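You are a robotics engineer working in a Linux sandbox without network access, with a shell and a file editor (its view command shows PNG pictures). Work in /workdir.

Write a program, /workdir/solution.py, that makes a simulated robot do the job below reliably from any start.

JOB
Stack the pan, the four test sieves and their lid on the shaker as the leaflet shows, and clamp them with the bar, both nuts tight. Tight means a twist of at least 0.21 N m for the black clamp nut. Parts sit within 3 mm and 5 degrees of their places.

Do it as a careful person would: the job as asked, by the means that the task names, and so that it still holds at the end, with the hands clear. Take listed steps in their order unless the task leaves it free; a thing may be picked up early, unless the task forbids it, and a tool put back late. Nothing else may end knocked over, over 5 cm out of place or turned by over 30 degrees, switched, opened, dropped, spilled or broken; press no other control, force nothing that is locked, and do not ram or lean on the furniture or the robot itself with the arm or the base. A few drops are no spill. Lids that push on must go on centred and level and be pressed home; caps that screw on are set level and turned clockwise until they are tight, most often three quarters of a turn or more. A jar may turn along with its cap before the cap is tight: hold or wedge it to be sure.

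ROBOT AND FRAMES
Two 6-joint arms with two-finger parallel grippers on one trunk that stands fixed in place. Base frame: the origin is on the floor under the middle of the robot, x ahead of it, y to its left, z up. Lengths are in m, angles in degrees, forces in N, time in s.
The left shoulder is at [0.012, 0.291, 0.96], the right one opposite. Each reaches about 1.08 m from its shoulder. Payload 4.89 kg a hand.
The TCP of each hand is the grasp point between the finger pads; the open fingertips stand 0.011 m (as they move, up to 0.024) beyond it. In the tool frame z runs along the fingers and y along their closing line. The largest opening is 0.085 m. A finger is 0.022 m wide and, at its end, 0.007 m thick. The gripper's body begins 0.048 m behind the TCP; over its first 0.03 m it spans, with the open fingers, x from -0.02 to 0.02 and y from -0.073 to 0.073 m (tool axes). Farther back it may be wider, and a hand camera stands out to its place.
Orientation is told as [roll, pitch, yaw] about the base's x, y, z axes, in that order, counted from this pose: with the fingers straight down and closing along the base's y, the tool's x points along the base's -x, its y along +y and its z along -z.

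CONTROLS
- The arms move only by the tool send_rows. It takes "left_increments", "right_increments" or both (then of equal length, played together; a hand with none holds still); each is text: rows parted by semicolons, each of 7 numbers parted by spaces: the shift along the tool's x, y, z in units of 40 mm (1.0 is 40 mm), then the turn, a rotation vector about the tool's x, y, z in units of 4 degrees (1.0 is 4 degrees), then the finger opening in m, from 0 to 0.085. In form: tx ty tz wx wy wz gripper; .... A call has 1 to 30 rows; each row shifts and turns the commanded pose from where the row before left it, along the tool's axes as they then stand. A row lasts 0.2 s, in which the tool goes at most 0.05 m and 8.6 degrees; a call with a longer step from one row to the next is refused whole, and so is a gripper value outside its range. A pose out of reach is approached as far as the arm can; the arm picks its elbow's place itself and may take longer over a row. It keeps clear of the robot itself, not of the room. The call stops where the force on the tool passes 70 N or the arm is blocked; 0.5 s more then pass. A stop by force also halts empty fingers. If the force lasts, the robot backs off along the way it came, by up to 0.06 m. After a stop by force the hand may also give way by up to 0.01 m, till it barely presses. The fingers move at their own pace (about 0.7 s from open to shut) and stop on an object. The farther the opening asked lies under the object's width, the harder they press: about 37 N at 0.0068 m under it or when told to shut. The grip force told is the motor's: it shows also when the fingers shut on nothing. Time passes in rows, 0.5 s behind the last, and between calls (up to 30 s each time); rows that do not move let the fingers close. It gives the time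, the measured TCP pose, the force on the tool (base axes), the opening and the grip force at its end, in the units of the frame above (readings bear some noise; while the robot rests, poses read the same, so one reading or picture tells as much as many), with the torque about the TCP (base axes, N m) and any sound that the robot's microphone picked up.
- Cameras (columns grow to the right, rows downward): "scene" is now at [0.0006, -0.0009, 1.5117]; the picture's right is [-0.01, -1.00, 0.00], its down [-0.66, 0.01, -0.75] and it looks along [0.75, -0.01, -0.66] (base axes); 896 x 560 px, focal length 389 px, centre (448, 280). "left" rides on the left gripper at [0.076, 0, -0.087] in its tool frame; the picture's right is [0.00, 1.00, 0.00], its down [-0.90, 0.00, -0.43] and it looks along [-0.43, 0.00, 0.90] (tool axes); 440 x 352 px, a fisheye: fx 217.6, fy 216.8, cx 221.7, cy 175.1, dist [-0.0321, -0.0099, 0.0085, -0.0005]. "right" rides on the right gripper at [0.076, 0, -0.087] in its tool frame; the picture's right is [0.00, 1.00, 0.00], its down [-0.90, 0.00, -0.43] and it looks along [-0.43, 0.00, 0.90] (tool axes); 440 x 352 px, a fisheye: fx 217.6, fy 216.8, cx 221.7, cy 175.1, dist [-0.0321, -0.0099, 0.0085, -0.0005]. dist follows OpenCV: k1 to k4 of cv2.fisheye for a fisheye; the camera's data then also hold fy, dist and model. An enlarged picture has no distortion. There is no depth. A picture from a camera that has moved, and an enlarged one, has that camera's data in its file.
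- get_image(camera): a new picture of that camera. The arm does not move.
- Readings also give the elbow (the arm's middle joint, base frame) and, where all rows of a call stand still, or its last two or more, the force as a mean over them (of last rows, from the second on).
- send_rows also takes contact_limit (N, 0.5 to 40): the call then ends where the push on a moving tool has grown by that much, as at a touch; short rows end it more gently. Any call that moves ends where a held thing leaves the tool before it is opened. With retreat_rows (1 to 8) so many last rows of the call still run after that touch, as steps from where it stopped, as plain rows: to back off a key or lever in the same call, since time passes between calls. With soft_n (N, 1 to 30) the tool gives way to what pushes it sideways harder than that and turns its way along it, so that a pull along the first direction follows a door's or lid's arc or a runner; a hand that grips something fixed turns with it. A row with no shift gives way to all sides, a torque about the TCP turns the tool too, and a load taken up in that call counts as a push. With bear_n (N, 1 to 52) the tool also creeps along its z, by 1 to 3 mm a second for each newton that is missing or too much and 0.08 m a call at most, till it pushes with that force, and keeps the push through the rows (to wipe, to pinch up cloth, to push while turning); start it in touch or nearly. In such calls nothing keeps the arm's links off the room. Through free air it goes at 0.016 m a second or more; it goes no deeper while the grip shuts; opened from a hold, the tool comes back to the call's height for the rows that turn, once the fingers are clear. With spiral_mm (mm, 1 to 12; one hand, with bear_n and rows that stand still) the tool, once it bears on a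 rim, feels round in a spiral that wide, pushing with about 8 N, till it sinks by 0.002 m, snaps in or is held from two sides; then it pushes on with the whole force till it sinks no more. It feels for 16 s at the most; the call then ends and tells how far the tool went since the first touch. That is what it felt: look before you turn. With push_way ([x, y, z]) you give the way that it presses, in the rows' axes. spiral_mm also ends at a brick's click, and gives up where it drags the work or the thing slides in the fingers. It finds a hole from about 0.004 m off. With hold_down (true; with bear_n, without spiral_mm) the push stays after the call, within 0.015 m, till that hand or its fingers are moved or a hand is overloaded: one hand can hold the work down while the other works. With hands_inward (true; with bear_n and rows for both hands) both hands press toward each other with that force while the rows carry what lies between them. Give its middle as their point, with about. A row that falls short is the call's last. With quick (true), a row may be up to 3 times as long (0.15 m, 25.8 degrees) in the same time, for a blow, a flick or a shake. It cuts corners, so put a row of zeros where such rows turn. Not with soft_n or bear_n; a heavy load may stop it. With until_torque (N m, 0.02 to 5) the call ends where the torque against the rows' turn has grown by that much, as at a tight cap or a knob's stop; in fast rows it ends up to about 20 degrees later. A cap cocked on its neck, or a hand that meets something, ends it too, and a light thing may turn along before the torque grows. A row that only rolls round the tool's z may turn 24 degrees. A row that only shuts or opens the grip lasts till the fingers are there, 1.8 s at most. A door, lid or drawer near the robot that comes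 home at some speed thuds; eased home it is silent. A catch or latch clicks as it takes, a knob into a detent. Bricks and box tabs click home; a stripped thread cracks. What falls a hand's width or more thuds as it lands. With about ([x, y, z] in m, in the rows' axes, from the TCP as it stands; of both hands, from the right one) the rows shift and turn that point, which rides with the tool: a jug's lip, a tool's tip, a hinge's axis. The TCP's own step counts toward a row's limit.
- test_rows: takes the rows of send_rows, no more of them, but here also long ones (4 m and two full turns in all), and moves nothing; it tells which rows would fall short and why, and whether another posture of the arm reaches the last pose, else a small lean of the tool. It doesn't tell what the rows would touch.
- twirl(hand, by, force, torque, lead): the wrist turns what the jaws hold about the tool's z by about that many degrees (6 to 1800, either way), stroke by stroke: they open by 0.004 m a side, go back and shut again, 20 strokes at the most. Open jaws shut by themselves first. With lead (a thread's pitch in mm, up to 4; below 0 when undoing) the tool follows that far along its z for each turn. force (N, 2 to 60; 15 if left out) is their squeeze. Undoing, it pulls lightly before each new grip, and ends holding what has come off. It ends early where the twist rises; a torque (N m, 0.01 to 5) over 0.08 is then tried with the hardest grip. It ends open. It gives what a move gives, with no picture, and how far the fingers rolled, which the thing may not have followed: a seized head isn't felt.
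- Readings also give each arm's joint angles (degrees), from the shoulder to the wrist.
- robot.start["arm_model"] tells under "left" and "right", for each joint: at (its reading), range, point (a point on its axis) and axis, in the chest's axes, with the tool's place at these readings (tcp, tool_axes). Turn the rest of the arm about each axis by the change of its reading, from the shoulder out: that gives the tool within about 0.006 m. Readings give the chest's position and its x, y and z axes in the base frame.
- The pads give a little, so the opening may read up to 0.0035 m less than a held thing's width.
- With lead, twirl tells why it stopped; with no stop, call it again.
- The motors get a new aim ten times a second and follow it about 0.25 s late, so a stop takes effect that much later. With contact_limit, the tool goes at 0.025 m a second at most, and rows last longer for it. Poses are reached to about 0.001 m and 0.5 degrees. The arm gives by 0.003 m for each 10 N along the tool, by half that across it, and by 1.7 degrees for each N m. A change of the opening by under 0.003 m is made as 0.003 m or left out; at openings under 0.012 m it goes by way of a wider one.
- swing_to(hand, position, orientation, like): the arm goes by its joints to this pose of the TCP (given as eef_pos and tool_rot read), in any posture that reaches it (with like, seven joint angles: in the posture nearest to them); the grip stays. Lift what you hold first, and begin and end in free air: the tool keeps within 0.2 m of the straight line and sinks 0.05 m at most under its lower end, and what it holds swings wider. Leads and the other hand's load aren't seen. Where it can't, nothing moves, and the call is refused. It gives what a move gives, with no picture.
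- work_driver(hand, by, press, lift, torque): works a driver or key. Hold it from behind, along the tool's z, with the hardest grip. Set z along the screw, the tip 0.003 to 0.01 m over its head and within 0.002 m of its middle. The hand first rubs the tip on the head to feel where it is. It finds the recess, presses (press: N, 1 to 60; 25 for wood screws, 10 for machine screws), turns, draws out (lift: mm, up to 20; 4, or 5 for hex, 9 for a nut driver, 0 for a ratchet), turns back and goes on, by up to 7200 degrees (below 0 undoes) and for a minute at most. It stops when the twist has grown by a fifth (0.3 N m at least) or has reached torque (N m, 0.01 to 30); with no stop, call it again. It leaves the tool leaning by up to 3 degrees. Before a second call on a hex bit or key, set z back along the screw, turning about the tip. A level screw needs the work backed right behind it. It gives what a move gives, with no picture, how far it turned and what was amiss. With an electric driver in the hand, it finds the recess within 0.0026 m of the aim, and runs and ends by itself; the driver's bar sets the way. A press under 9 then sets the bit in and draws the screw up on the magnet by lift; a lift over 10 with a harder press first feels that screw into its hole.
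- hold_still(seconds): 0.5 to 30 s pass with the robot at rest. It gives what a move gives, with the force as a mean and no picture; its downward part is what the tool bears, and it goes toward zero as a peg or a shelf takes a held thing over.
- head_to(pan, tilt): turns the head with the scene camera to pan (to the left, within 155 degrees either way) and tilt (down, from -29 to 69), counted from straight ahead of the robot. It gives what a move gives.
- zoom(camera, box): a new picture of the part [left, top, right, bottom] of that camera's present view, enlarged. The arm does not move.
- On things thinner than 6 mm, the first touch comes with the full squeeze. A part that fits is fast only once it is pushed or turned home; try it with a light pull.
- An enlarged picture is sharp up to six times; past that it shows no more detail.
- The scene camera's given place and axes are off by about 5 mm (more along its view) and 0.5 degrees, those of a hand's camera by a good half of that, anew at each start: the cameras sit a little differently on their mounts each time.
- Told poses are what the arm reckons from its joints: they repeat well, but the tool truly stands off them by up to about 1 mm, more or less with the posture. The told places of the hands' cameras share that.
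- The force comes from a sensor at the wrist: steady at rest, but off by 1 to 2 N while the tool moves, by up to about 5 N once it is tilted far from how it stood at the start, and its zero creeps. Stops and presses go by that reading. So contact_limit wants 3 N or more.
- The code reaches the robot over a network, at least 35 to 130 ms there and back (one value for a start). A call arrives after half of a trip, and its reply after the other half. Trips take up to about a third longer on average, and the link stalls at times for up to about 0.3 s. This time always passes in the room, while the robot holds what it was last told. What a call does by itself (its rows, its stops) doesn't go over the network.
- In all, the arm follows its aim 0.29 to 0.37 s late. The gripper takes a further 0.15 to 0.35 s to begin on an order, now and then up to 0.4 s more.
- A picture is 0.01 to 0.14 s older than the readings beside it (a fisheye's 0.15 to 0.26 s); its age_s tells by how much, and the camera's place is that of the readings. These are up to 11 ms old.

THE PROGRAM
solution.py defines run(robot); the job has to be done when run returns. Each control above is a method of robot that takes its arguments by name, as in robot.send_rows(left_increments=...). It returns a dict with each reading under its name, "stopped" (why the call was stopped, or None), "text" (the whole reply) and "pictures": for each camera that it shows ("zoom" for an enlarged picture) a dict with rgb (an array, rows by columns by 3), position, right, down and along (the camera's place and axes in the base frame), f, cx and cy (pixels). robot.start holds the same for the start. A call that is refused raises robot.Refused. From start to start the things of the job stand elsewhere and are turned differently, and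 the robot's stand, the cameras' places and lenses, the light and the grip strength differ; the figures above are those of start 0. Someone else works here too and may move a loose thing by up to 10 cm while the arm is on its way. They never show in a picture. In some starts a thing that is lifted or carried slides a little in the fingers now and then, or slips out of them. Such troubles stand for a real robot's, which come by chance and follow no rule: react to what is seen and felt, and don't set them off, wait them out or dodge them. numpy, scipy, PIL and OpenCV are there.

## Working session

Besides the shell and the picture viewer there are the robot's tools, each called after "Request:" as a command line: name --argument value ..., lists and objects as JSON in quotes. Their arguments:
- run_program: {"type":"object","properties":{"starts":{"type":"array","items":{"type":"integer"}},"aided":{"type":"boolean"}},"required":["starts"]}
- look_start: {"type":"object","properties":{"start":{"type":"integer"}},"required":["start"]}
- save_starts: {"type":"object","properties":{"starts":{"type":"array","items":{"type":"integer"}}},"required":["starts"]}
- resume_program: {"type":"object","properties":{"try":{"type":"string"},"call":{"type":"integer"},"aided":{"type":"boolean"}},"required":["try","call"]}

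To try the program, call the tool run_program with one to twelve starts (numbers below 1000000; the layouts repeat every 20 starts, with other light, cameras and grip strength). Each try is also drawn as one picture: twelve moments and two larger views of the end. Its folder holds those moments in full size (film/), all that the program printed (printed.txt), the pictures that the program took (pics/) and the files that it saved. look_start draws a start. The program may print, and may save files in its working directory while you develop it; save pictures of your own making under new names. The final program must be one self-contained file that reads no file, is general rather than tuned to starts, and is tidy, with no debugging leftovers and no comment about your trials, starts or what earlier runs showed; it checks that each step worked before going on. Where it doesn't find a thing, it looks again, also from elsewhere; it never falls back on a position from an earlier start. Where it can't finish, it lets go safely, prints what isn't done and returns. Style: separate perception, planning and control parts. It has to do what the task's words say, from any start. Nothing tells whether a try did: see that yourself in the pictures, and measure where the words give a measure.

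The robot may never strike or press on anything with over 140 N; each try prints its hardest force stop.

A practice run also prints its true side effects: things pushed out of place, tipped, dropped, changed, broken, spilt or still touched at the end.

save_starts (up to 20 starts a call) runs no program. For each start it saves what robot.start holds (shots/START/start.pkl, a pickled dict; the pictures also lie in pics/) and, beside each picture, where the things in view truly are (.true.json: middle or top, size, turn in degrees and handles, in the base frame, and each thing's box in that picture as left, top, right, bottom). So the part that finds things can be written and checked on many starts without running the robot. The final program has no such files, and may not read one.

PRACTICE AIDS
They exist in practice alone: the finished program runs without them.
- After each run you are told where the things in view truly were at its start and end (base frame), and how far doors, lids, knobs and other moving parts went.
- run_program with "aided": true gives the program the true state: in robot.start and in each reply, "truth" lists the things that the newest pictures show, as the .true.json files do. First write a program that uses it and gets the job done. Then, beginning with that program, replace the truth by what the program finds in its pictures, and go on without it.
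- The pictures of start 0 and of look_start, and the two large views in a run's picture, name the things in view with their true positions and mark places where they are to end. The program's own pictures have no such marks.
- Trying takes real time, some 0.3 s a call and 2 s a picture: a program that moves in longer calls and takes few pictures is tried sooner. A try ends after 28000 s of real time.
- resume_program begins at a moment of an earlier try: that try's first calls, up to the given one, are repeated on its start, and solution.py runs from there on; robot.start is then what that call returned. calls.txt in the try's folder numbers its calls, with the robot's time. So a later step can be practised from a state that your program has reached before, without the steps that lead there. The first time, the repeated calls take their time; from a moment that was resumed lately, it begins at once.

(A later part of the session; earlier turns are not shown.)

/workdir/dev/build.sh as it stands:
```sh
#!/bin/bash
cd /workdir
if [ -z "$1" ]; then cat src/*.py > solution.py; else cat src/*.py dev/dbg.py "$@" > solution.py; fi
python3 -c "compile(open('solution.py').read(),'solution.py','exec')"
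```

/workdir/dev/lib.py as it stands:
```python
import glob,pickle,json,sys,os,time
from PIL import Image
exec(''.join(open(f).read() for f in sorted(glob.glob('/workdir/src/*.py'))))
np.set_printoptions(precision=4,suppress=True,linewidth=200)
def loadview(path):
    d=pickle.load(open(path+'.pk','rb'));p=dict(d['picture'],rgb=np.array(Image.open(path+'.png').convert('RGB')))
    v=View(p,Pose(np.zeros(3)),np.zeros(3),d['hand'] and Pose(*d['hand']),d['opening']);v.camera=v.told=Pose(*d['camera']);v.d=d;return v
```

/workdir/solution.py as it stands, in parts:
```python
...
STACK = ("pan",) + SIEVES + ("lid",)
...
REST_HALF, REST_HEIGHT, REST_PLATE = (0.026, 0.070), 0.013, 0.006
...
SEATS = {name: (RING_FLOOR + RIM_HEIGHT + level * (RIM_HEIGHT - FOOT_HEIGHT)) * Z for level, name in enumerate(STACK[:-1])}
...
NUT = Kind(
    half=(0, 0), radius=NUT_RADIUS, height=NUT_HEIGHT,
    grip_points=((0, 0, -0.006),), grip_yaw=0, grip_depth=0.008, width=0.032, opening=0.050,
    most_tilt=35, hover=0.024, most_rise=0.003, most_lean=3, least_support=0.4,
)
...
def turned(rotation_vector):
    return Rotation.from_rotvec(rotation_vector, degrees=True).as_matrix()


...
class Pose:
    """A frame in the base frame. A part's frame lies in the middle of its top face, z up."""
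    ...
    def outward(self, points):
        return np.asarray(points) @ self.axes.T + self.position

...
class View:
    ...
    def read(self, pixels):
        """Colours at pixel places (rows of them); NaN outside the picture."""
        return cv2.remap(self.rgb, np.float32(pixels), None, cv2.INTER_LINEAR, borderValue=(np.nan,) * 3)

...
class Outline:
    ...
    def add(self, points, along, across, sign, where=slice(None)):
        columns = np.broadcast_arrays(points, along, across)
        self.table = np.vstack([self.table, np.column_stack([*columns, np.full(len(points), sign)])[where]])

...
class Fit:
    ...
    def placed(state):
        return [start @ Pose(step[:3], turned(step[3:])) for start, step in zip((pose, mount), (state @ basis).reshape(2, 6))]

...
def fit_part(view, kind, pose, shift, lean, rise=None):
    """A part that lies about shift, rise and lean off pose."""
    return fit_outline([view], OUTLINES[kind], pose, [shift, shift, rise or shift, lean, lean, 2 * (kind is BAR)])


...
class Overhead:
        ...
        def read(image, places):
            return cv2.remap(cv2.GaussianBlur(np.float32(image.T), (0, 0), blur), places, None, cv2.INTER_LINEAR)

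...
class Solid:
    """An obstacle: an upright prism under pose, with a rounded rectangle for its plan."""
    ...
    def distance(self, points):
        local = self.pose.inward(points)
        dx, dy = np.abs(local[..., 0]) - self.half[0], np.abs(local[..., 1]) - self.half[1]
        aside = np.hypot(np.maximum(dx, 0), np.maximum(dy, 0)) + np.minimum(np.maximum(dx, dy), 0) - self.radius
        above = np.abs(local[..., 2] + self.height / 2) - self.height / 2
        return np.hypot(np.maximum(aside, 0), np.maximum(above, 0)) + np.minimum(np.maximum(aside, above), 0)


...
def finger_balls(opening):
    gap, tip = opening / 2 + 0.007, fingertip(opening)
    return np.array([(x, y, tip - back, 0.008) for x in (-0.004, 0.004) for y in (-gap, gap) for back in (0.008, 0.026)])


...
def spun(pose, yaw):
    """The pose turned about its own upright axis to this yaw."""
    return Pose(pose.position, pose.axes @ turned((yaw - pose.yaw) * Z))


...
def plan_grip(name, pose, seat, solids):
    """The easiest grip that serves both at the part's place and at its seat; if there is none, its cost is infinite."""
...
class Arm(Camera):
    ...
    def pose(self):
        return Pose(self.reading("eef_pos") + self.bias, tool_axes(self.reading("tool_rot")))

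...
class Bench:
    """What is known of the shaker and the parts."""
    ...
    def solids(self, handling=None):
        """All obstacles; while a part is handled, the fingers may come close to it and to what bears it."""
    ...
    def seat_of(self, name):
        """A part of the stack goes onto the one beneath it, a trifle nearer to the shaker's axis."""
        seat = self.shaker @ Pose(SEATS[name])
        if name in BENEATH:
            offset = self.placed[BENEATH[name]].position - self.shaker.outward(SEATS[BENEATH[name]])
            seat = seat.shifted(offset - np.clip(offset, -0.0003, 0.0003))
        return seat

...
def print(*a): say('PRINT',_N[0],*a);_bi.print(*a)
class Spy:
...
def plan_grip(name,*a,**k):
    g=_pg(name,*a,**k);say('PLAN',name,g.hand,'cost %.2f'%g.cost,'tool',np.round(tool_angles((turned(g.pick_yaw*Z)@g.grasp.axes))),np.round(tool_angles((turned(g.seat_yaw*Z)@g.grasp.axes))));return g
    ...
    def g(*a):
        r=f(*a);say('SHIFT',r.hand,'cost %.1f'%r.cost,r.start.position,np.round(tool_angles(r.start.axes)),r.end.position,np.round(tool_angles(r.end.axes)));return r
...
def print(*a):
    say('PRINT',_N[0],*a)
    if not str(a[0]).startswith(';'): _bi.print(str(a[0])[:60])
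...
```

```bash
cd /workdir; grep -hE "LANDED [0-9]+ nut" runs/046_start*/log.txt | cut -c1-100; python3 - <<'E'
exec(open('/workdir/dev/lib.py').read())
b=Bench();b.shaker=Pose(np.array([.875,.05,.7925]))
for n in STACK+('bar','nut left'): b.placed[n]=b.shaker@Pose(SEATS[n])
nut=Pose(np.array([.7487,-.0431,.757]));b.loose['nut right']=nut
rest=Pose(np.array([.728,.037,.746]),turned(-1*Z))
for r in (None,rest):
    b.bar_rest=r;g=plan_grip('nut right',nut,b.seat_of('nut right'),b.solids('nut right'));p=spun(nut,g.pick_yaw)@g.grasp
    fb=finger_balls(NUT.opening);print(g.hand,g.pick_yaw,'%.1f'%g.cost,'finger gap to rest %.1f mm'%(1000*(Solid(rest,REST_HALF,0,REST_PLATE).distance(p.outward(fb[:,:3]))-fb[:,3]).min()))
v=loadview('/workdir/runs/045_start100/v348_find0');f=fit_part(v,NUT,Pose(np.array([.8077,.1837,.7562])),.0025,0,.001);print(f.pose.position,f.support)
E
dev/build.sh; python3 -m pyflakes solution.py 2>&1 | head; awk 'length>130{print FILENAME": "FNR": "length}' solution.py; wc -l solution.py; python3 - <<'E'
import ast,re
s=open('/workdir/solution.py').read();t=ast.parse(s)
names=set()
for n in ast.walk(t):
    if isinstance(n,(ast.FunctionDef,ast.ClassDef)): names.add(n.name)
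    if isinstance(n,ast.Name) and isinstance(n.ctx,ast.Store): names.add(n.id)
    if isinstance(n,ast.Attribute) and isinstance(n.ctx,ast.Store): names.add(n.attr)
    if isinstance(n,ast.arg): names.add(n.arg)
print([n for n in names if len(re.findall(r'\b'+n+r'\b',s))<2])
print(re.findall(r'.*\b(?:open\(|truth|start \d|trial|debug|run \d).*',s))
E
grep -n "#" solution.py | grep -v "=====" | cut -c1-150
```

```text
LANDED 357 nut left [0.888, 0.227, 0.748] tilt 0 [0.74, 0.757]
LANDED 398 nut fallen [0.705, -0.068, 0.748] tilt 0 [0.74, 0.757]
LANDED 340 nut fallen [0.745, 0.315, 0.756] tilt 90 [0.734, 0.779]
LANDED 399 nut right [0.875, 0.124, 0.955] tilt 0 [0.946, 0.963]
right 22.5 1.0 finger gap to rest 0.3 mm
right -52.5 2.8 finger gap to rest 11.9 mm
[0.8084 0.1831 0.7551] 0.6691512458686588
python3.13: No module named pyflakes
1707 solution.py
['__matmul__']
[]
13:# The things of the job and the robot (m, degrees, N)
47:# The leaflet's steps in their order: where the top face of each part rests, counted from the middle of the plate.
48:# A nut rests on the start of its thread.
60:    half: tuple  # the plan is this rectangle, widened all round by radius
63:    grip_points: tuple  # where the pads meet it, in its own frame
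65:    grip_depth: float  # how far the fingertips may go under a grip point
66:    width: float  # between the pads
67:    opening: float  # of the fingers on their way to it
68:    most_tilt: int  # of the fingers that hold it
69:    hover: float  # height over its seat from which it is lowered
70:    most_rise: float  # that it may seem to stand over its seat when it is in
71:    most_lean: float  # likewise
72:    least_support: float  # that the edges in a picture give to its outline
196:# Perception
665:# Planning
677:    handled: bool = False  # the fingers are meant to come close to it
983:# Control
1193:# The job
1283:    # ---- the arms ----
1303:    # ---- looking ----
1470:    # ---- moving parts ----
1631:    # ---- the clamp ----
1677:    # ---- the whole ----
```

```bash
cd /workdir; rm -rf src_v7; cp -r src src_v7; dev/build.sh; cmp <(cat src_v7/*.py) solution.py && md5sum solution.py
```

```text
d1b3bc5b418fca91c6335606f35fab78  solution.py
```

Request:
run_program --starts '[75,76,77,78,79,80]'

```text
start 75: the program ran to its end; ended at 1073 s after 468 calls; force stops 0; side effects: none; picture: runs/047_start75/film.png
truly, at the start (base frame, m): steel catch pan middle [0.792, -0.174, 0.756], turned -95.0 degrees; blue test sieve middle [0.928, 0.432, 0.756], turned -127.0 degrees; green test sieve middle [0.872, -0.32, 0.756], turned -85.0 degrees; yellow test sieve middle [0.706, 0.393, 0.756], turned -100.0 degrees; red test sieve middle [0.935, 0.249, 0.756], turned -93.0 degrees; sieve lid middle [1.012, -0.123, 0.757], turned -106.0 degrees; clamp bar middle [0.673, 0.023, 0.758], turned -102.0 degrees; black clamp nut middle [0.825, 0.246, 0.748], turned 28.0 degrees; black clamp nut middle [0.683, -0.161, 0.748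], turned -32.0 degrees
truly, at the end (base frame, m): steel catch pan middle [0.875, 0.05, 0.81], turned -95.0 degrees; blue test sieve middle [0.875, 0.05, 0.835], turned -128.0 degrees; green test sieve middle [0.876, 0.049, 0.86], turned -86.0 degrees; yellow test sieve middle [0.876, 0.049, 0.885], turned -102.0 degrees; red test sieve middle [0.875, 0.05, 0.91], turned -94.0 degrees; sieve lid middle [0.875, 0.05, 0.936], turned -106.0 degrees; clamp bar middle [0.876, 0.05, 0.934], turned -90.0 degrees; black clamp nut middle [0.875, 0.124, 0.947], turned -6.0 degrees; black clamp nut middle [0.875, -0.024, 0.947], turned -49.0 degrees
the pan is not where it was expected; trying again
the nut left stands a twist of 0.28 N m
the nut right stands a twist of 0.28 N m
the nut left stands a twist of 0.31 N m
The stack is clamped.

start 76: the program ran to its end; ended at 978 s after 447 calls; force stops 0; side effects: none; picture: runs/047_start76/film.png
truly, at the start (base frame, m): steel catch pan middle [0.794, -0.162, 0.756], turned -75.0 degrees; blue test sieve middle [0.933, 0.451, 0.756], turned -76.0 degrees; green test sieve middle [0.849, -0.347, 0.756], turned -92.0 degrees; yellow test sieve middle [0.705, 0.386, 0.756], turned -98.0 degrees; red test sieve middle [0.872, 0.274, 0.756], turned -63.0 degrees; sieve lid middle [1.039, -0.144, 0.757], turned -115.0 degrees; clamp bar middle [0.696, 0.038, 0.758], turned -80.0 degrees; black clamp nut middle [0.678, 0.228, 0.748], turned 2.0 degrees; black clamp nut middle [0.687, -0.163, 0.748], turned 3.0 degrees
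truly, at the end (base frame, m): steel catch pan middle [0.875, 0.051, 0.81], turned -76.0 degrees; blue test sieve middle [0.875, 0.05, 0.835], turned -77.0 degrees; green test sieve middle [0.875, 0.05, 0.86], turned -91.0 degrees; yellow test sieve middle [0.875, 0.05, 0.885], turned -99.0 degrees; red test sieve middle [0.876, 0.05, 0.91], turned -65.0 degrees; sieve lid middle [0.876, 0.05, 0.936], turned -115.0 degrees; clamp bar middle [0.875, 0.05, 0.934], turned -91.0 degrees; black clamp nut middle [0.875, 0.124, 0.947], turned -54.0 degrees; black clamp nut middle [0.875, -0.024, 0.947], turned -25.0 degrees
the nut left stands a twist of 0.47 N m
the nut right stands a twist of 0.41 N m
the nut left stands a twist of 0.43 N m
The stack is clamped.

start 77: the program ran to its end; ended at 993 s after 444 calls; force stops 0; side effects: none; picture: runs/047_start77/film.png
truly, at the start (base frame, m): steel catch pan middle [0.799, -0.168, 0.756], turned -97.0 degrees; blue test sieve middle [0.916, 0.424, 0.756], turned -82.0 degrees; green test sieve middle [0.938, -0.344, 0.756], turned -118.0 degrees; yellow test sieve middle [0.747, 0.41, 0.756], turned -97.0 degrees; red test sieve middle [0.873, 0.271, 0.756], turned -81.0 degrees; sieve lid middle [0.999, -0.162, 0.757], turned -123.0 degrees; clamp bar middle [0.717, 0.017, 0.758], turned -66.0 degrees; black clamp nut middle [0.732, 0.253, 0.748], turned 23.0 degrees; black clamp nut middle [0.694, -0.171, 0.748], turned -17.0 degrees; bar rest middle [0.717, 0.017, 0.746], turned -66.0 degrees
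truly, at the end (base frame, m): steel catch pan middle [0.875, 0.05, 0.81], turned -90.0 degrees; blue test sieve middle [0.875, 0.05, 0.835], turned -84.0 degrees; green test sieve middle [0.875, 0.05, 0.86], turned -114.0 degrees; yellow test sieve middle [0.876, 0.05, 0.885], turned -96.0 degrees; red test sieve middle [0.876, 0.05, 0.91], turned -81.0 degrees; sieve lid middle [0.876, 0.05, 0.936], turned -123.0 degrees; clamp bar middle [0.876, 0.051, 0.934], turned -90.0 degrees; black clamp nut middle [0.875, 0.124, 0.947], turned -28.0 degrees; black clamp nut middle [0.875, -0.024, 0.947], turned -42.0 degrees
the nut left stands a twist of 0.44 N m
the nut right stands a twist of 0.41 N m
the nut left stands a twist of 0.50 N m
The stack is clamped.

start 78: the program ran to its end; ended at 1073 s after 459 calls; force stops 0; side effects: none; picture: runs/047_start78/film.png
truly, at the start (base frame, m): steel catch pan middle [0.793, -0.178, 0.756], turned -88.0 degrees; blue test sieve middle [0.919, 0.427, 0.756], turned -113.0 degrees; green test sieve middle [0.904, -0.33, 0.756], turned -108.0 degrees; yellow test sieve middle [0.74, 0.418, 0.756], turned -73.0 degrees; red test sieve middle [0.903, 0.257, 0.756], turned -62.0 degrees; sieve lid middle [0.987, -0.18, 0.757], turned -100.0 degrees; clamp bar middle [0.685, 0.052, 0.758], turned -80.0 degrees; black clamp nut middle [0.779, 0.25, 0.748], turned 13.0 degrees; black clamp nut middle [0.757, -0.038, 0.748], turned 15.0 degrees; bar rest middle [0.685, 0.052, 0.746], turned -80.0 degrees
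truly, at the end (base frame, m): steel catch pan middle [0.875, 0.05, 0.81], turned -79.0 degrees; blue test sieve middle [0.876, 0.05, 0.835], turned -113.0 degrees; green test sieve middle [0.875, 0.05, 0.86], turned -108.0 degrees; yellow test sieve middle [0.875, 0.05, 0.885], turned -74.0 degrees; red test sieve middle [0.876, 0.05, 0.91], turned -60.0 degrees; sieve lid middle [0.875, 0.05, 0.936], turned -100.0 degrees; clamp bar middle [0.875, 0.051, 0.934], turned -90.0 degrees; black clamp nut middle [0.875, 0.124, 0.947], turned -26.0 degrees; black clamp nut middle [0.875, -0.024, 0.947], turned 13.0 degrees
the pan is not where it was expected; trying again
the red has slipped out of the fingers; trying again
the nut left stands a twist of 0.46 N m
the nut right stands a twist of 0.34 N m
the nut left stands a twist of 0.36 N m
The stack is clamped.

start 79: the program ran to its end; ended at 990 s after 460 calls; force stops 0; side effects: none; picture: runs/047_start79/film.png
truly, at the start (base frame, m): steel catch pan middle [0.797, -0.158, 0.756], turned -91.0 degrees; blue test sieve middle [0.916, 0.411, 0.756], turned -106.0 degrees; green test sieve middle [0.806, -0.305, 0.756], turned -77.0 degrees; yellow test sieve middle [0.72, 0.395, 0.756], turned -99.0 degrees; red test sieve middle [0.856, 0.254, 0.756], turned -74.0 degrees; sieve lid middle [1.02, -0.11, 0.757], turned -113.0 degrees; clamp bar middle [0.697, 0.074, 0.758], turned -59.0 degrees; black clamp nut middle [0.719, 0.208, 0.748], turned -14.0 degrees; black clamp nut middle [0.655, -0.11, 0.748], turned -23.0 degrees
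truly, at the end (base frame, m): steel catch pan middle [0.875, 0.05, 0.81], turned -91.0 degrees; blue test sieve middle [0.876, 0.051, 0.835], turned -107.0 degrees; green test sieve middle [0.875, 0.05, 0.86], turned -77.0 degrees; yellow test sieve middle [0.876, 0.05, 0.885], turned -100.0 degrees; red test sieve middle [0.876, 0.051, 0.91], turned -74.0 degrees; sieve lid middle [0.876, 0.05, 0.936], turned -113.0 degrees; clamp bar middle [0.875, 0.051, 0.934], turned -90.0 degrees; black clamp nut middle [0.875, 0.124, 0.947], turned -51.0 degrees; black clamp nut middle [0.875, -0.024, 0.947], turned -44.0 degrees
the fingers missed the nut left; trying again
the nut left stands a twist of 0.44 N m
the nut right stands a twist of 0.44 N m
the nut left stands a twist of 0.41 N m
The stack is clamped.

start 80: the program ran to its end; ended at 1117 s after 491 calls; force stops 0; side effects: none; picture: runs/047_start80/film.png
truly, at the start (base frame, m): steel catch pan middle [0.812, -0.174, 0.756], turned -88.0 degrees; blue test sieve middle [0.943, 0.441, 0.756], turned -90.0 degrees; green test sieve middle [0.849, -0.339, 0.756], turned -100.0 degrees; yellow test sieve middle [0.695, 0.302, 0.756], turned -99.0 degrees; red test sieve middle [0.927, 0.305, 0.756], turned -97.0 degrees; sieve lid middle [0.994, -0.167, 0.757], turned -74.0 degrees; clamp bar middle [0.696, 0.059, 0.758], turned -107.0 degrees; black clamp nut middle [0.795, 0.263, 0.748], turned 6.0 degrees; black clamp nut middle [0.655, -0.09, 0.748], turned 26.0 degrees
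truly, at the end (base frame, m): steel catch pan middle [0.875, 0.05, 0.81], turned -87.0 degrees; blue test sieve middle [0.876, 0.052, 0.835], turned -89.0 degrees; green test sieve middle [0.875, 0.052, 0.86], turned -97.0 degrees; yellow test sieve middle [0.875, 0.051, 0.885], turned -97.0 degrees; red test sieve middle [0.875, 0.05, 0.91], turned -93.0 degrees; sieve lid middle [0.875, 0.049, 0.936], turned -74.0 degrees; clamp bar middle [0.875, 0.051, 0.934], turned -90.0 degrees; black clamp nut middle [0.875, 0.124, 0.947], turned -33.0 degrees; black clamp nut middle [0.875, -0.024, 0.947], turned 7.0 degrees
the pan has slipped out of the fingers; trying again
the lid has slipped out of the fingers; trying again
the nut left stands a twist of 0.31 N m
the nut right stands a twist of 0.33 N m
the nut left stands a twist of 0.27 N m
The stack is clamped.
```

```bash
cd /workdir; md5sum solution.py; ls runs/047_start79 runs/047_start79/pics | head -20; head -c 600 runs/047_start79/calls.txt
```

```text
d1b3bc5b418fca91c6335606f35fab78  solution.py
runs/047_start79:
calls.txt
film
film.png
pics
printed.txt
solution.py

runs/047_start79/pics:
000_left.json
000_left.png
000_right.json
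000_right.png
000_scene.json
000_scene.png
005_scene.json
005_scene.png
006_zoom.json
006_zoom.png
007_zoom.json
1 1.1 s head_to
2 5.0 s send_rows
3 8.1 s send_rows
4 8.2 s get_image
5 8.3 s zoom
6 8.5 s zoom
7 16.8 s send_rows
8 16.9 s get_image
9 17.6 s zoom
10 21.8 s send_rows
11 21.9 s zoom
12 25.2 s send_rows
13 25.3 s zoom
14 28.6 s send_rows
15 28.7 s zoom
16 34.0 s send_rows
17 39.5 s send_rows
18 39.6 s zoom
19 44.1 s send_rows
20 44.1 s zoom
21 47.5 s send_rows
22 47.6 s zoom
23 50.9 s send_rows
24 51.0 s zoom
25 56.6 s send_rows
26 56.7 s get_image
27 56.8 s zoom
28 57.0 s zoom
29 70.6 s send_rows
30 70.7 s zoom
31 73.8 s send_rows
32 73.9 s get_image
33 74.2 s zoom
34 75.5 s send_rows
35 77.8
```

View /workdir/runs/047_start80/film.png

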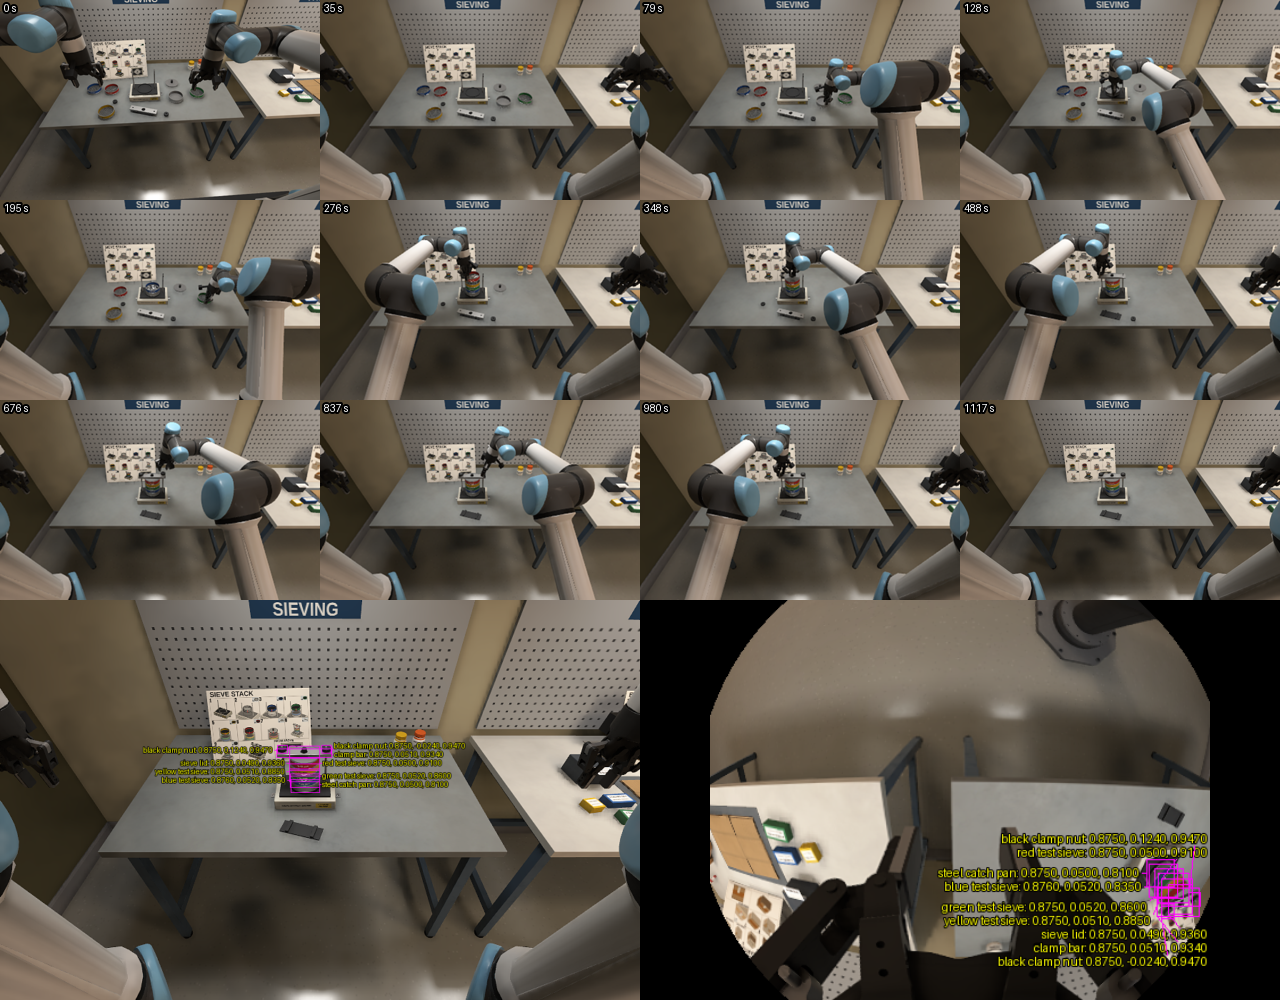

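Request:
run_program --starts '[81,82,83,84,85,86]'

```text
start 81: the program ran to its end; ended at 987 s after 453 calls; force stops 0; side effects: none; picture: runs/048_start81/film.png
truly, at the start (base frame, m): steel catch pan middle [0.8, -0.167, 0.756], turned -79.0 degrees; blue test sieve middle [0.916, 0.447, 0.756], turned -108.0 degrees; green test sieve middle [0.883, -0.35, 0.756], turned -120.0 degrees; yellow test sieve middle [0.696, 0.401, 0.756], turned -71.0 degrees; red test sieve middle [0.929, 0.255, 0.756], turned -86.0 degrees; sieve lid middle [1.041, -0.139, 0.757], turned -92.0 degrees; clamp bar middle [0.721, 0.031, 0.758], turned -69.0 degrees; black clamp nut middle [0.72, 0.186, 0.748], turned 24.0 degrees; black clamp nut middle [0.702, -0.133, 0.748], turned -7.0 degrees
truly, at the end (base frame, m): steel catch pan middle [0.876, 0.05, 0.81], turned -80.0 degrees; blue test sieve middle [0.875, 0.049, 0.835], turned -110.0 degrees; green test sieve middle [0.875, 0.049, 0.86], turned -119.0 degrees; yellow test sieve middle [0.876, 0.05, 0.885], turned -73.0 degrees; red test sieve middle [0.875, 0.05, 0.91], turned -87.0 degrees; sieve lid middle [0.874, 0.049, 0.936], turned -91.0 degrees; clamp bar middle [0.875, 0.051, 0.934], turned -90.0 degrees; black clamp nut middle [0.875, 0.124, 0.947], turned -27.0 degrees; black clamp nut middle [0.875, -0.024, 0.947], turned -37.0 degrees
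the nut left stands a twist of 0.48 N m
the nut right stands a twist of 0.46 N m
the nut left stands a twist of 0.50 N m
The stack is clamped.

start 82: the program ran to its end; ended at 1002 s after 477 calls; force stops 0; side effects: none; picture: runs/048_start82/film.png
truly, at the start (base frame, m): steel catch pan middle [0.802, -0.171, 0.756], turned -96.0 degrees; blue test sieve middle [0.898, 0.427, 0.756], turned -92.0 degrees; green test sieve middle [0.744, -0.313, 0.756], turned -109.0 degrees; yellow test sieve middle [0.702, 0.361, 0.756], turned -68.0 degrees; red test sieve middle [0.912, 0.271, 0.756], turned -73.0 degrees; sieve lid middle [0.977, -0.19, 0.757], turned -66.0 degrees; clamp bar middle [0.708, 0.029, 0.758], turned -87.0 degrees; black clamp nut middle [0.66, 0.159, 0.748], turned -29.0 degrees; black clamp nut middle [0.697, -0.12, 0.748], turned 6.0 degrees
truly, at the end (base frame, m): steel catch pan middle [0.875, 0.051, 0.81], turned -98.0 degrees; blue test sieve middle [0.875, 0.05, 0.835], turned -95.0 degrees; green test sieve middle [0.874, 0.05, 0.86], turned -108.0 degrees; yellow test sieve middle [0.875, 0.05, 0.885], turned -71.0 degrees; red test sieve middle [0.875, 0.05, 0.91], turned -76.0 degrees; sieve lid middle [0.875, 0.05, 0.936], turned -67.0 degrees; clamp bar middle [0.874, 0.051, 0.934], turned -90.0 degrees; black clamp nut middle [0.875, 0.124, 0.947], turned -76.0 degrees; black clamp nut middle [0.875, -0.024, 0.947], turned -12.0 degrees
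the green has slipped out of the fingers; trying again
the lid has slipped out of the fingers; trying again
the nut left stands a twist of 0.44 N m
the nut right stands a twist of 0.37 N m
the nut left stands a twist of 0.37 N m
The stack is clamped.

start 83: the program ran to its end; ended at 996 s after 450 calls; force stops 0; side effects: none; picture: runs/048_start83/film.png
truly, at the start (base frame, m): steel catch pan middle [0.803, -0.167, 0.756], turned -88.0 degrees; blue test sieve middle [0.919, 0.414, 0.756], turned -96.0 degrees; green test sieve middle [0.859, -0.299, 0.756], turned -88.0 degrees; yellow test sieve middle [0.723, 0.318, 0.756], turned -94.0 degrees; red test sieve middle [0.89, 0.273, 0.756], turned -100.0 degrees; sieve lid middle [1.028, -0.076, 0.757], turned -112.0 degrees; clamp bar middle [0.682, 0.056, 0.758], turned -103.0 degrees; black clamp nut middle [0.76, 0.19, 0.748], turned -29.0 degrees; black clamp nut middle [0.662, -0.112, 0.748], turned -18.0 degrees
truly, at the end (base frame, m): steel catch pan middle [0.875, 0.051, 0.81], turned -89.0 degrees; blue test sieve middle [0.875, 0.051, 0.835], turned -97.0 degrees; green test sieve middle [0.875, 0.05, 0.86], turned -87.0 degrees; yellow test sieve middle [0.876, 0.05, 0.885], turned -97.0 degrees; red test sieve middle [0.875, 0.05, 0.91], turned -102.0 degrees; sieve lid middle [0.875, 0.049, 0.936], turned -112.0 degrees; clamp bar middle [0.875, 0.051, 0.934], turned -90.0 degrees; black clamp nut middle [0.875, 0.124, 0.947], turned -71.0 degrees; black clamp nut middle [0.875, -0.024, 0.947], turned -40.0 degrees
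the nut left stands a twist of 0.36 N m
the nut right stands a twist of 0.35 N m
the nut left stands a twist of 0.35 N m
The stack is clamped.

start 84: the program ran to its end; ended at 1008 s after 457 calls; force stops 0; side effects: none; picture: runs/048_start84/film.png
truly, at the start (base frame, m): steel catch pan middle [0.794, -0.172, 0.756], turned -99.0 degrees; blue test sieve middle [0.929, 0.448, 0.756], turned -89.0 degrees; green test sieve middle [0.927, -0.33, 0.756], turned -110.0 degrees; yellow test sieve middle [0.722, 0.31, 0.756], turned -97.0 degrees; red test sieve middle [0.879, 0.296, 0.756], turned -74.0 degrees; sieve lid middle [0.99, -0.155, 0.757], turned -115.0 degrees; clamp bar middle [0.702, 0.061, 0.758], turned -73.0 degrees; black clamp nut middle [0.658, 0.209, 0.748], turned -8.0 degrees; black clamp nut middle [0.674, -0.139, 0.748], turned -10.0 degrees; bar rest middle [0.702, 0.061, 0.746], turned -73.0 degrees
truly, at the end (base frame, m): steel catch pan middle [0.875, 0.05, 0.81], turned -94.0 degrees; blue test sieve middle [0.875, 0.051, 0.835], turned -88.0 degrees; green test sieve middle [0.875, 0.05, 0.86], turned -109.0 degrees; yellow test sieve middle [0.876, 0.05, 0.885], turned -98.0 degrees; red test sieve middle [0.875, 0.05, 0.91], turned -74.0 degrees; sieve lid middle [0.876, 0.05, 0.936], turned -115.0 degrees; clamp bar middle [0.875, 0.049, 0.934], turned -90.0 degrees; black clamp nut middle [0.875, 0.124, 0.947], turned -63.0 degrees; black clamp nut middle [0.875, -0.024, 0.947], turned -41.0 degrees
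the nut left stands a twist of 0.41 N m
the nut right stands a twist of 0.51 N m
the nut left stands a twist of 0.53 N m
The stack is clamped.

start 85: the program ran to its end; ended at 975 s after 441 calls; force stops 0; side effects: none; picture: runs/048_start85/film.png
truly, at the start (base frame, m): steel catch pan middle [0.796, -0.14, 0.756], turned -107.0 degrees; blue test sieve middle [0.901, 0.448, 0.756], turned -86.0 degrees; green test sieve middle [0.908, -0.318, 0.756], turned -129.0 degrees; yellow test sieve middle [0.702, 0.379, 0.756], turned -71.0 degrees; red test sieve middle [0.901, 0.285, 0.756], turned -77.0 degrees; sieve lid middle [0.978, -0.16, 0.757], turned -101.0 degrees; clamp bar middle [0.71, 0.065, 0.758], turned -93.0 degrees; black clamp nut middle [0.723, 0.277, 0.748], turned -16.0 degrees; black clamp nut middle [0.663, -0.07, 0.748], turned 24.0 degrees; bar rest middle [0.71, 0.065, 0.746], turned -93.0 degrees
truly, at the end (base frame, m): steel catch pan middle [0.876, 0.05, 0.81], turned -110.0 degrees; blue test sieve middle [0.876, 0.05, 0.835], turned -87.0 degrees; green test sieve middle [0.876, 0.05, 0.86], turned -127.0 degrees; yellow test sieve middle [0.876, 0.051, 0.885], turned -73.0 degrees; red test sieve middle [0.876, 0.05, 0.91], turned -78.0 degrees; sieve lid middle [0.875, 0.05, 0.936], turned -101.0 degrees; clamp bar middle [0.876, 0.05, 0.934], turned -90.0 degrees; black clamp nut middle [0.875, 0.124, 0.947], turned -49.0 degrees; black clamp nut middle [0.875, -0.024, 0.947], turned 2.0 degrees
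the nut left stands a twist of 0.39 N m
the nut right stands a twist of 0.27 N m
the nut left stands a twist of 0.35 N m
The stack is clamped.

start 86: the program ran to its end; ended at 964 s after 451 calls; force stops 0; side effects: none; picture: runs/048_start86/film.png
truly, at the start (base frame, m): steel catch pan middle [0.791, -0.172, 0.756], turned -103.0 degrees; blue test sieve middle [0.963, 0.424, 0.756], turned -107.0 degrees; green test sieve middle [0.907, -0.343, 0.756], turned -80.0 degrees; yellow test sieve middle [0.705, 0.391, 0.756], turned -113.0 degrees; red test sieve middle [0.887, 0.28, 0.756], turned -83.0 degrees; sieve lid middle [0.95, -0.182, 0.757], turned -57.0 degrees; clamp bar middle [0.724, 0.015, 0.758], turned -80.0 degrees; black clamp nut middle [0.664, 0.172, 0.748], turned 8.0 degrees; black clamp nut middle [0.662, -0.139, 0.748], turned 11.0 degrees
truly, at the end (base frame, m): steel catch pan middle [0.875, 0.05, 0.81], turned -103.0 degrees; blue test sieve middle [0.876, 0.05, 0.835], turned -106.0 degrees; green test sieve middle [0.875, 0.05, 0.86], turned -78.0 degrees; yellow test sieve middle [0.875, 0.051, 0.885], turned -114.0 degrees; red test sieve middle [0.876, 0.05, 0.91], turned -84.0 degrees; sieve lid middle [0.876, 0.05, 0.936], turned -57.0 degrees; clamp bar middle [0.876, 0.051, 0.934], turned -90.0 degrees; black clamp nut middle [0.875, 0.124, 0.947], turned -28.0 degrees; black clamp nut middle [0.875, -0.024, 0.947], turned -9.0 degrees
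the nut left stands a twist of 0.29 N m
the nut right stands a twist of 0.32 N m
the nut left stands a twist of 0.34 N m
The stack is clamped.
```

```bash
cd /workdir; md5sum solution.py runs/04[78]_start*/solution.py | awk '{print $1}' | uniq -c; grep -H "trying again\|Giving" runs/04[78]_start*/printed.txt; grep -ho "twist of [0-9.]*" runs/04[78]_start*/printed.txt | sort | sed -n '1p;$p'; ls runs/048_start86/film | tail -4; python3 - <<'E'
import glob
from PIL import Image
ims=[]
for d in sorted(glob.glob('/workdir/runs/04[78]_start*')):
    fs=[f for f in sorted(glob.glob(d+'/film/*')) if f.endswith(('png','jpg'))]
    fs=[f for f in fs if Image.open(f).size[0]>Image.open(f).size[1]*1.4]
    im=Image.open(fs[-1]).convert('RGB');w,h=im.size
    ims.append(im.crop((int(.30*w),int(.19*h),int(.58*w),int(.62*h))).resize((375,360),Image.LANCZOS))
o=Image.new('RGB',(1500,1080))
for i,m in enumerate(ims): o.paste(m,(375*(i%4),360*(i//4)))
o.save('/workdir/tmp/a.png');print(fs[-1],len(ims))
E
```

```text
     13 d1b3bc5b418fca91c6335606f35fab78
runs/047_start75/printed.txt:the pan is not where it was expected; trying again
runs/047_start78/printed.txt:the pan is not where it was expected; trying again
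runs/047_start78/printed.txt:the red has slipped out of the fingers; trying again
runs/047_start79/printed.txt:the fingers missed the nut left; trying again
runs/047_start80/printed.txt:the pan has slipped out of the fingers; trying again
runs/047_start80/printed.txt:the lid has slipped out of the fingers; trying again
runs/048_start82/printed.txt:the green has slipped out of the fingers; trying again
runs/048_start82/printed.txt:the lid has slipped out of the fingers; trying again
twist of 0.27
twist of 0.53
08_606s.png
09_710s.png
10_836s.png
11_964s.png
/workdir/runs/048_start86/film/11_964s.png 12
```

View /workdir/tmp/a.png

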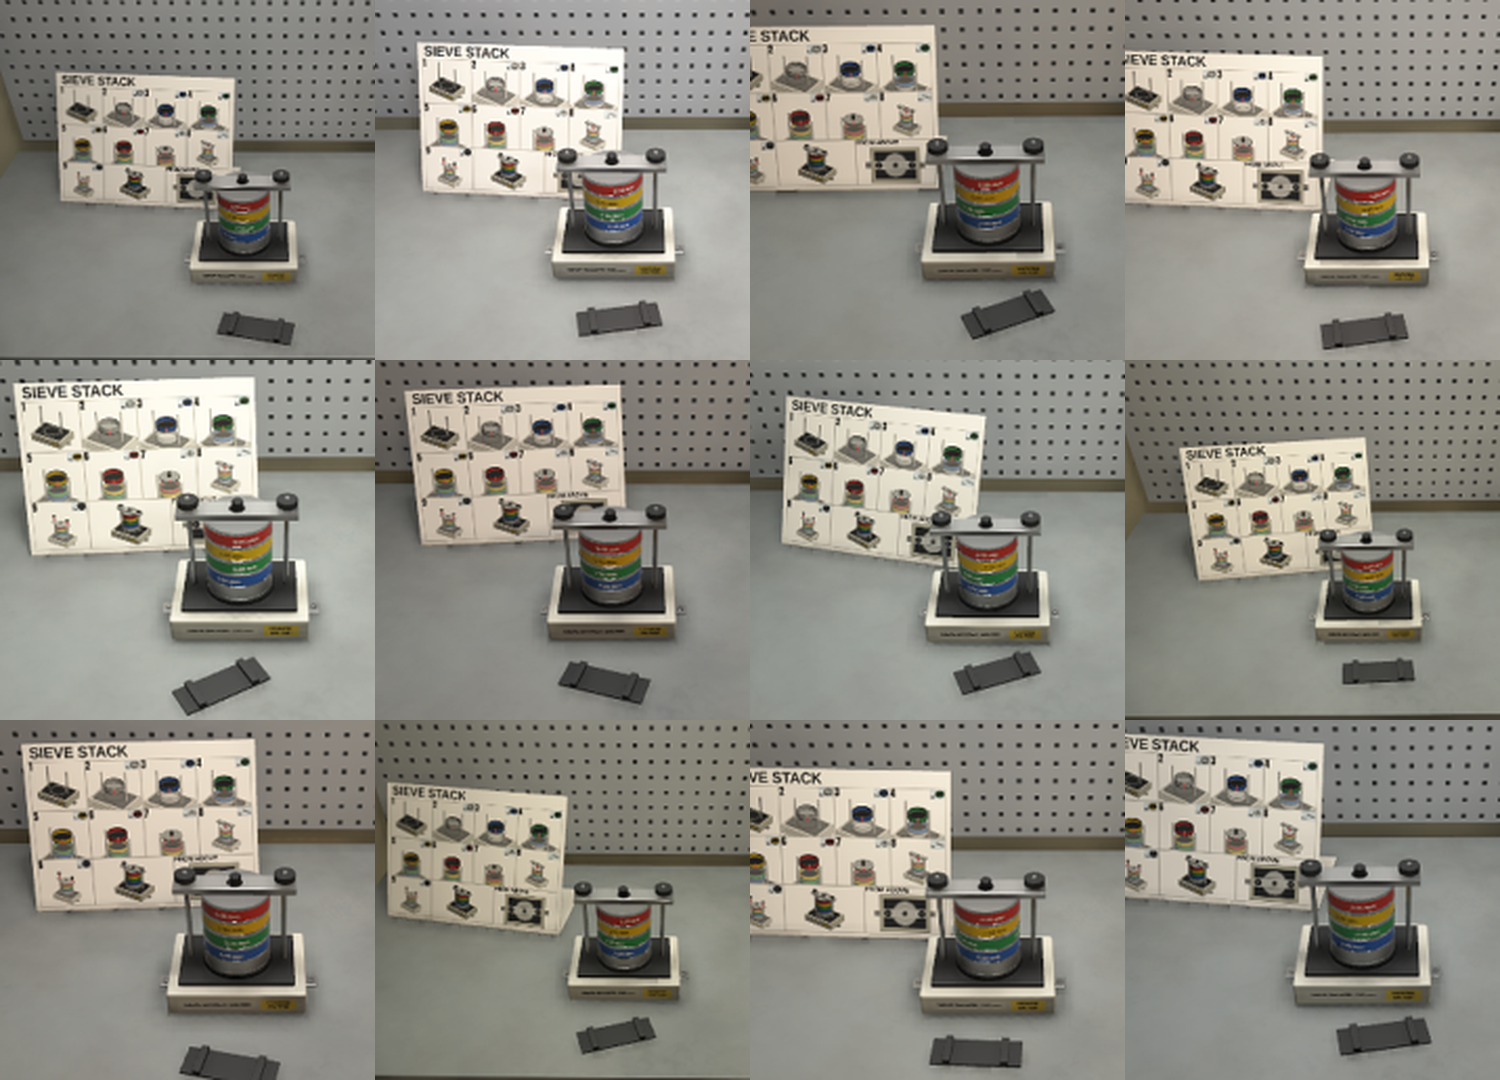

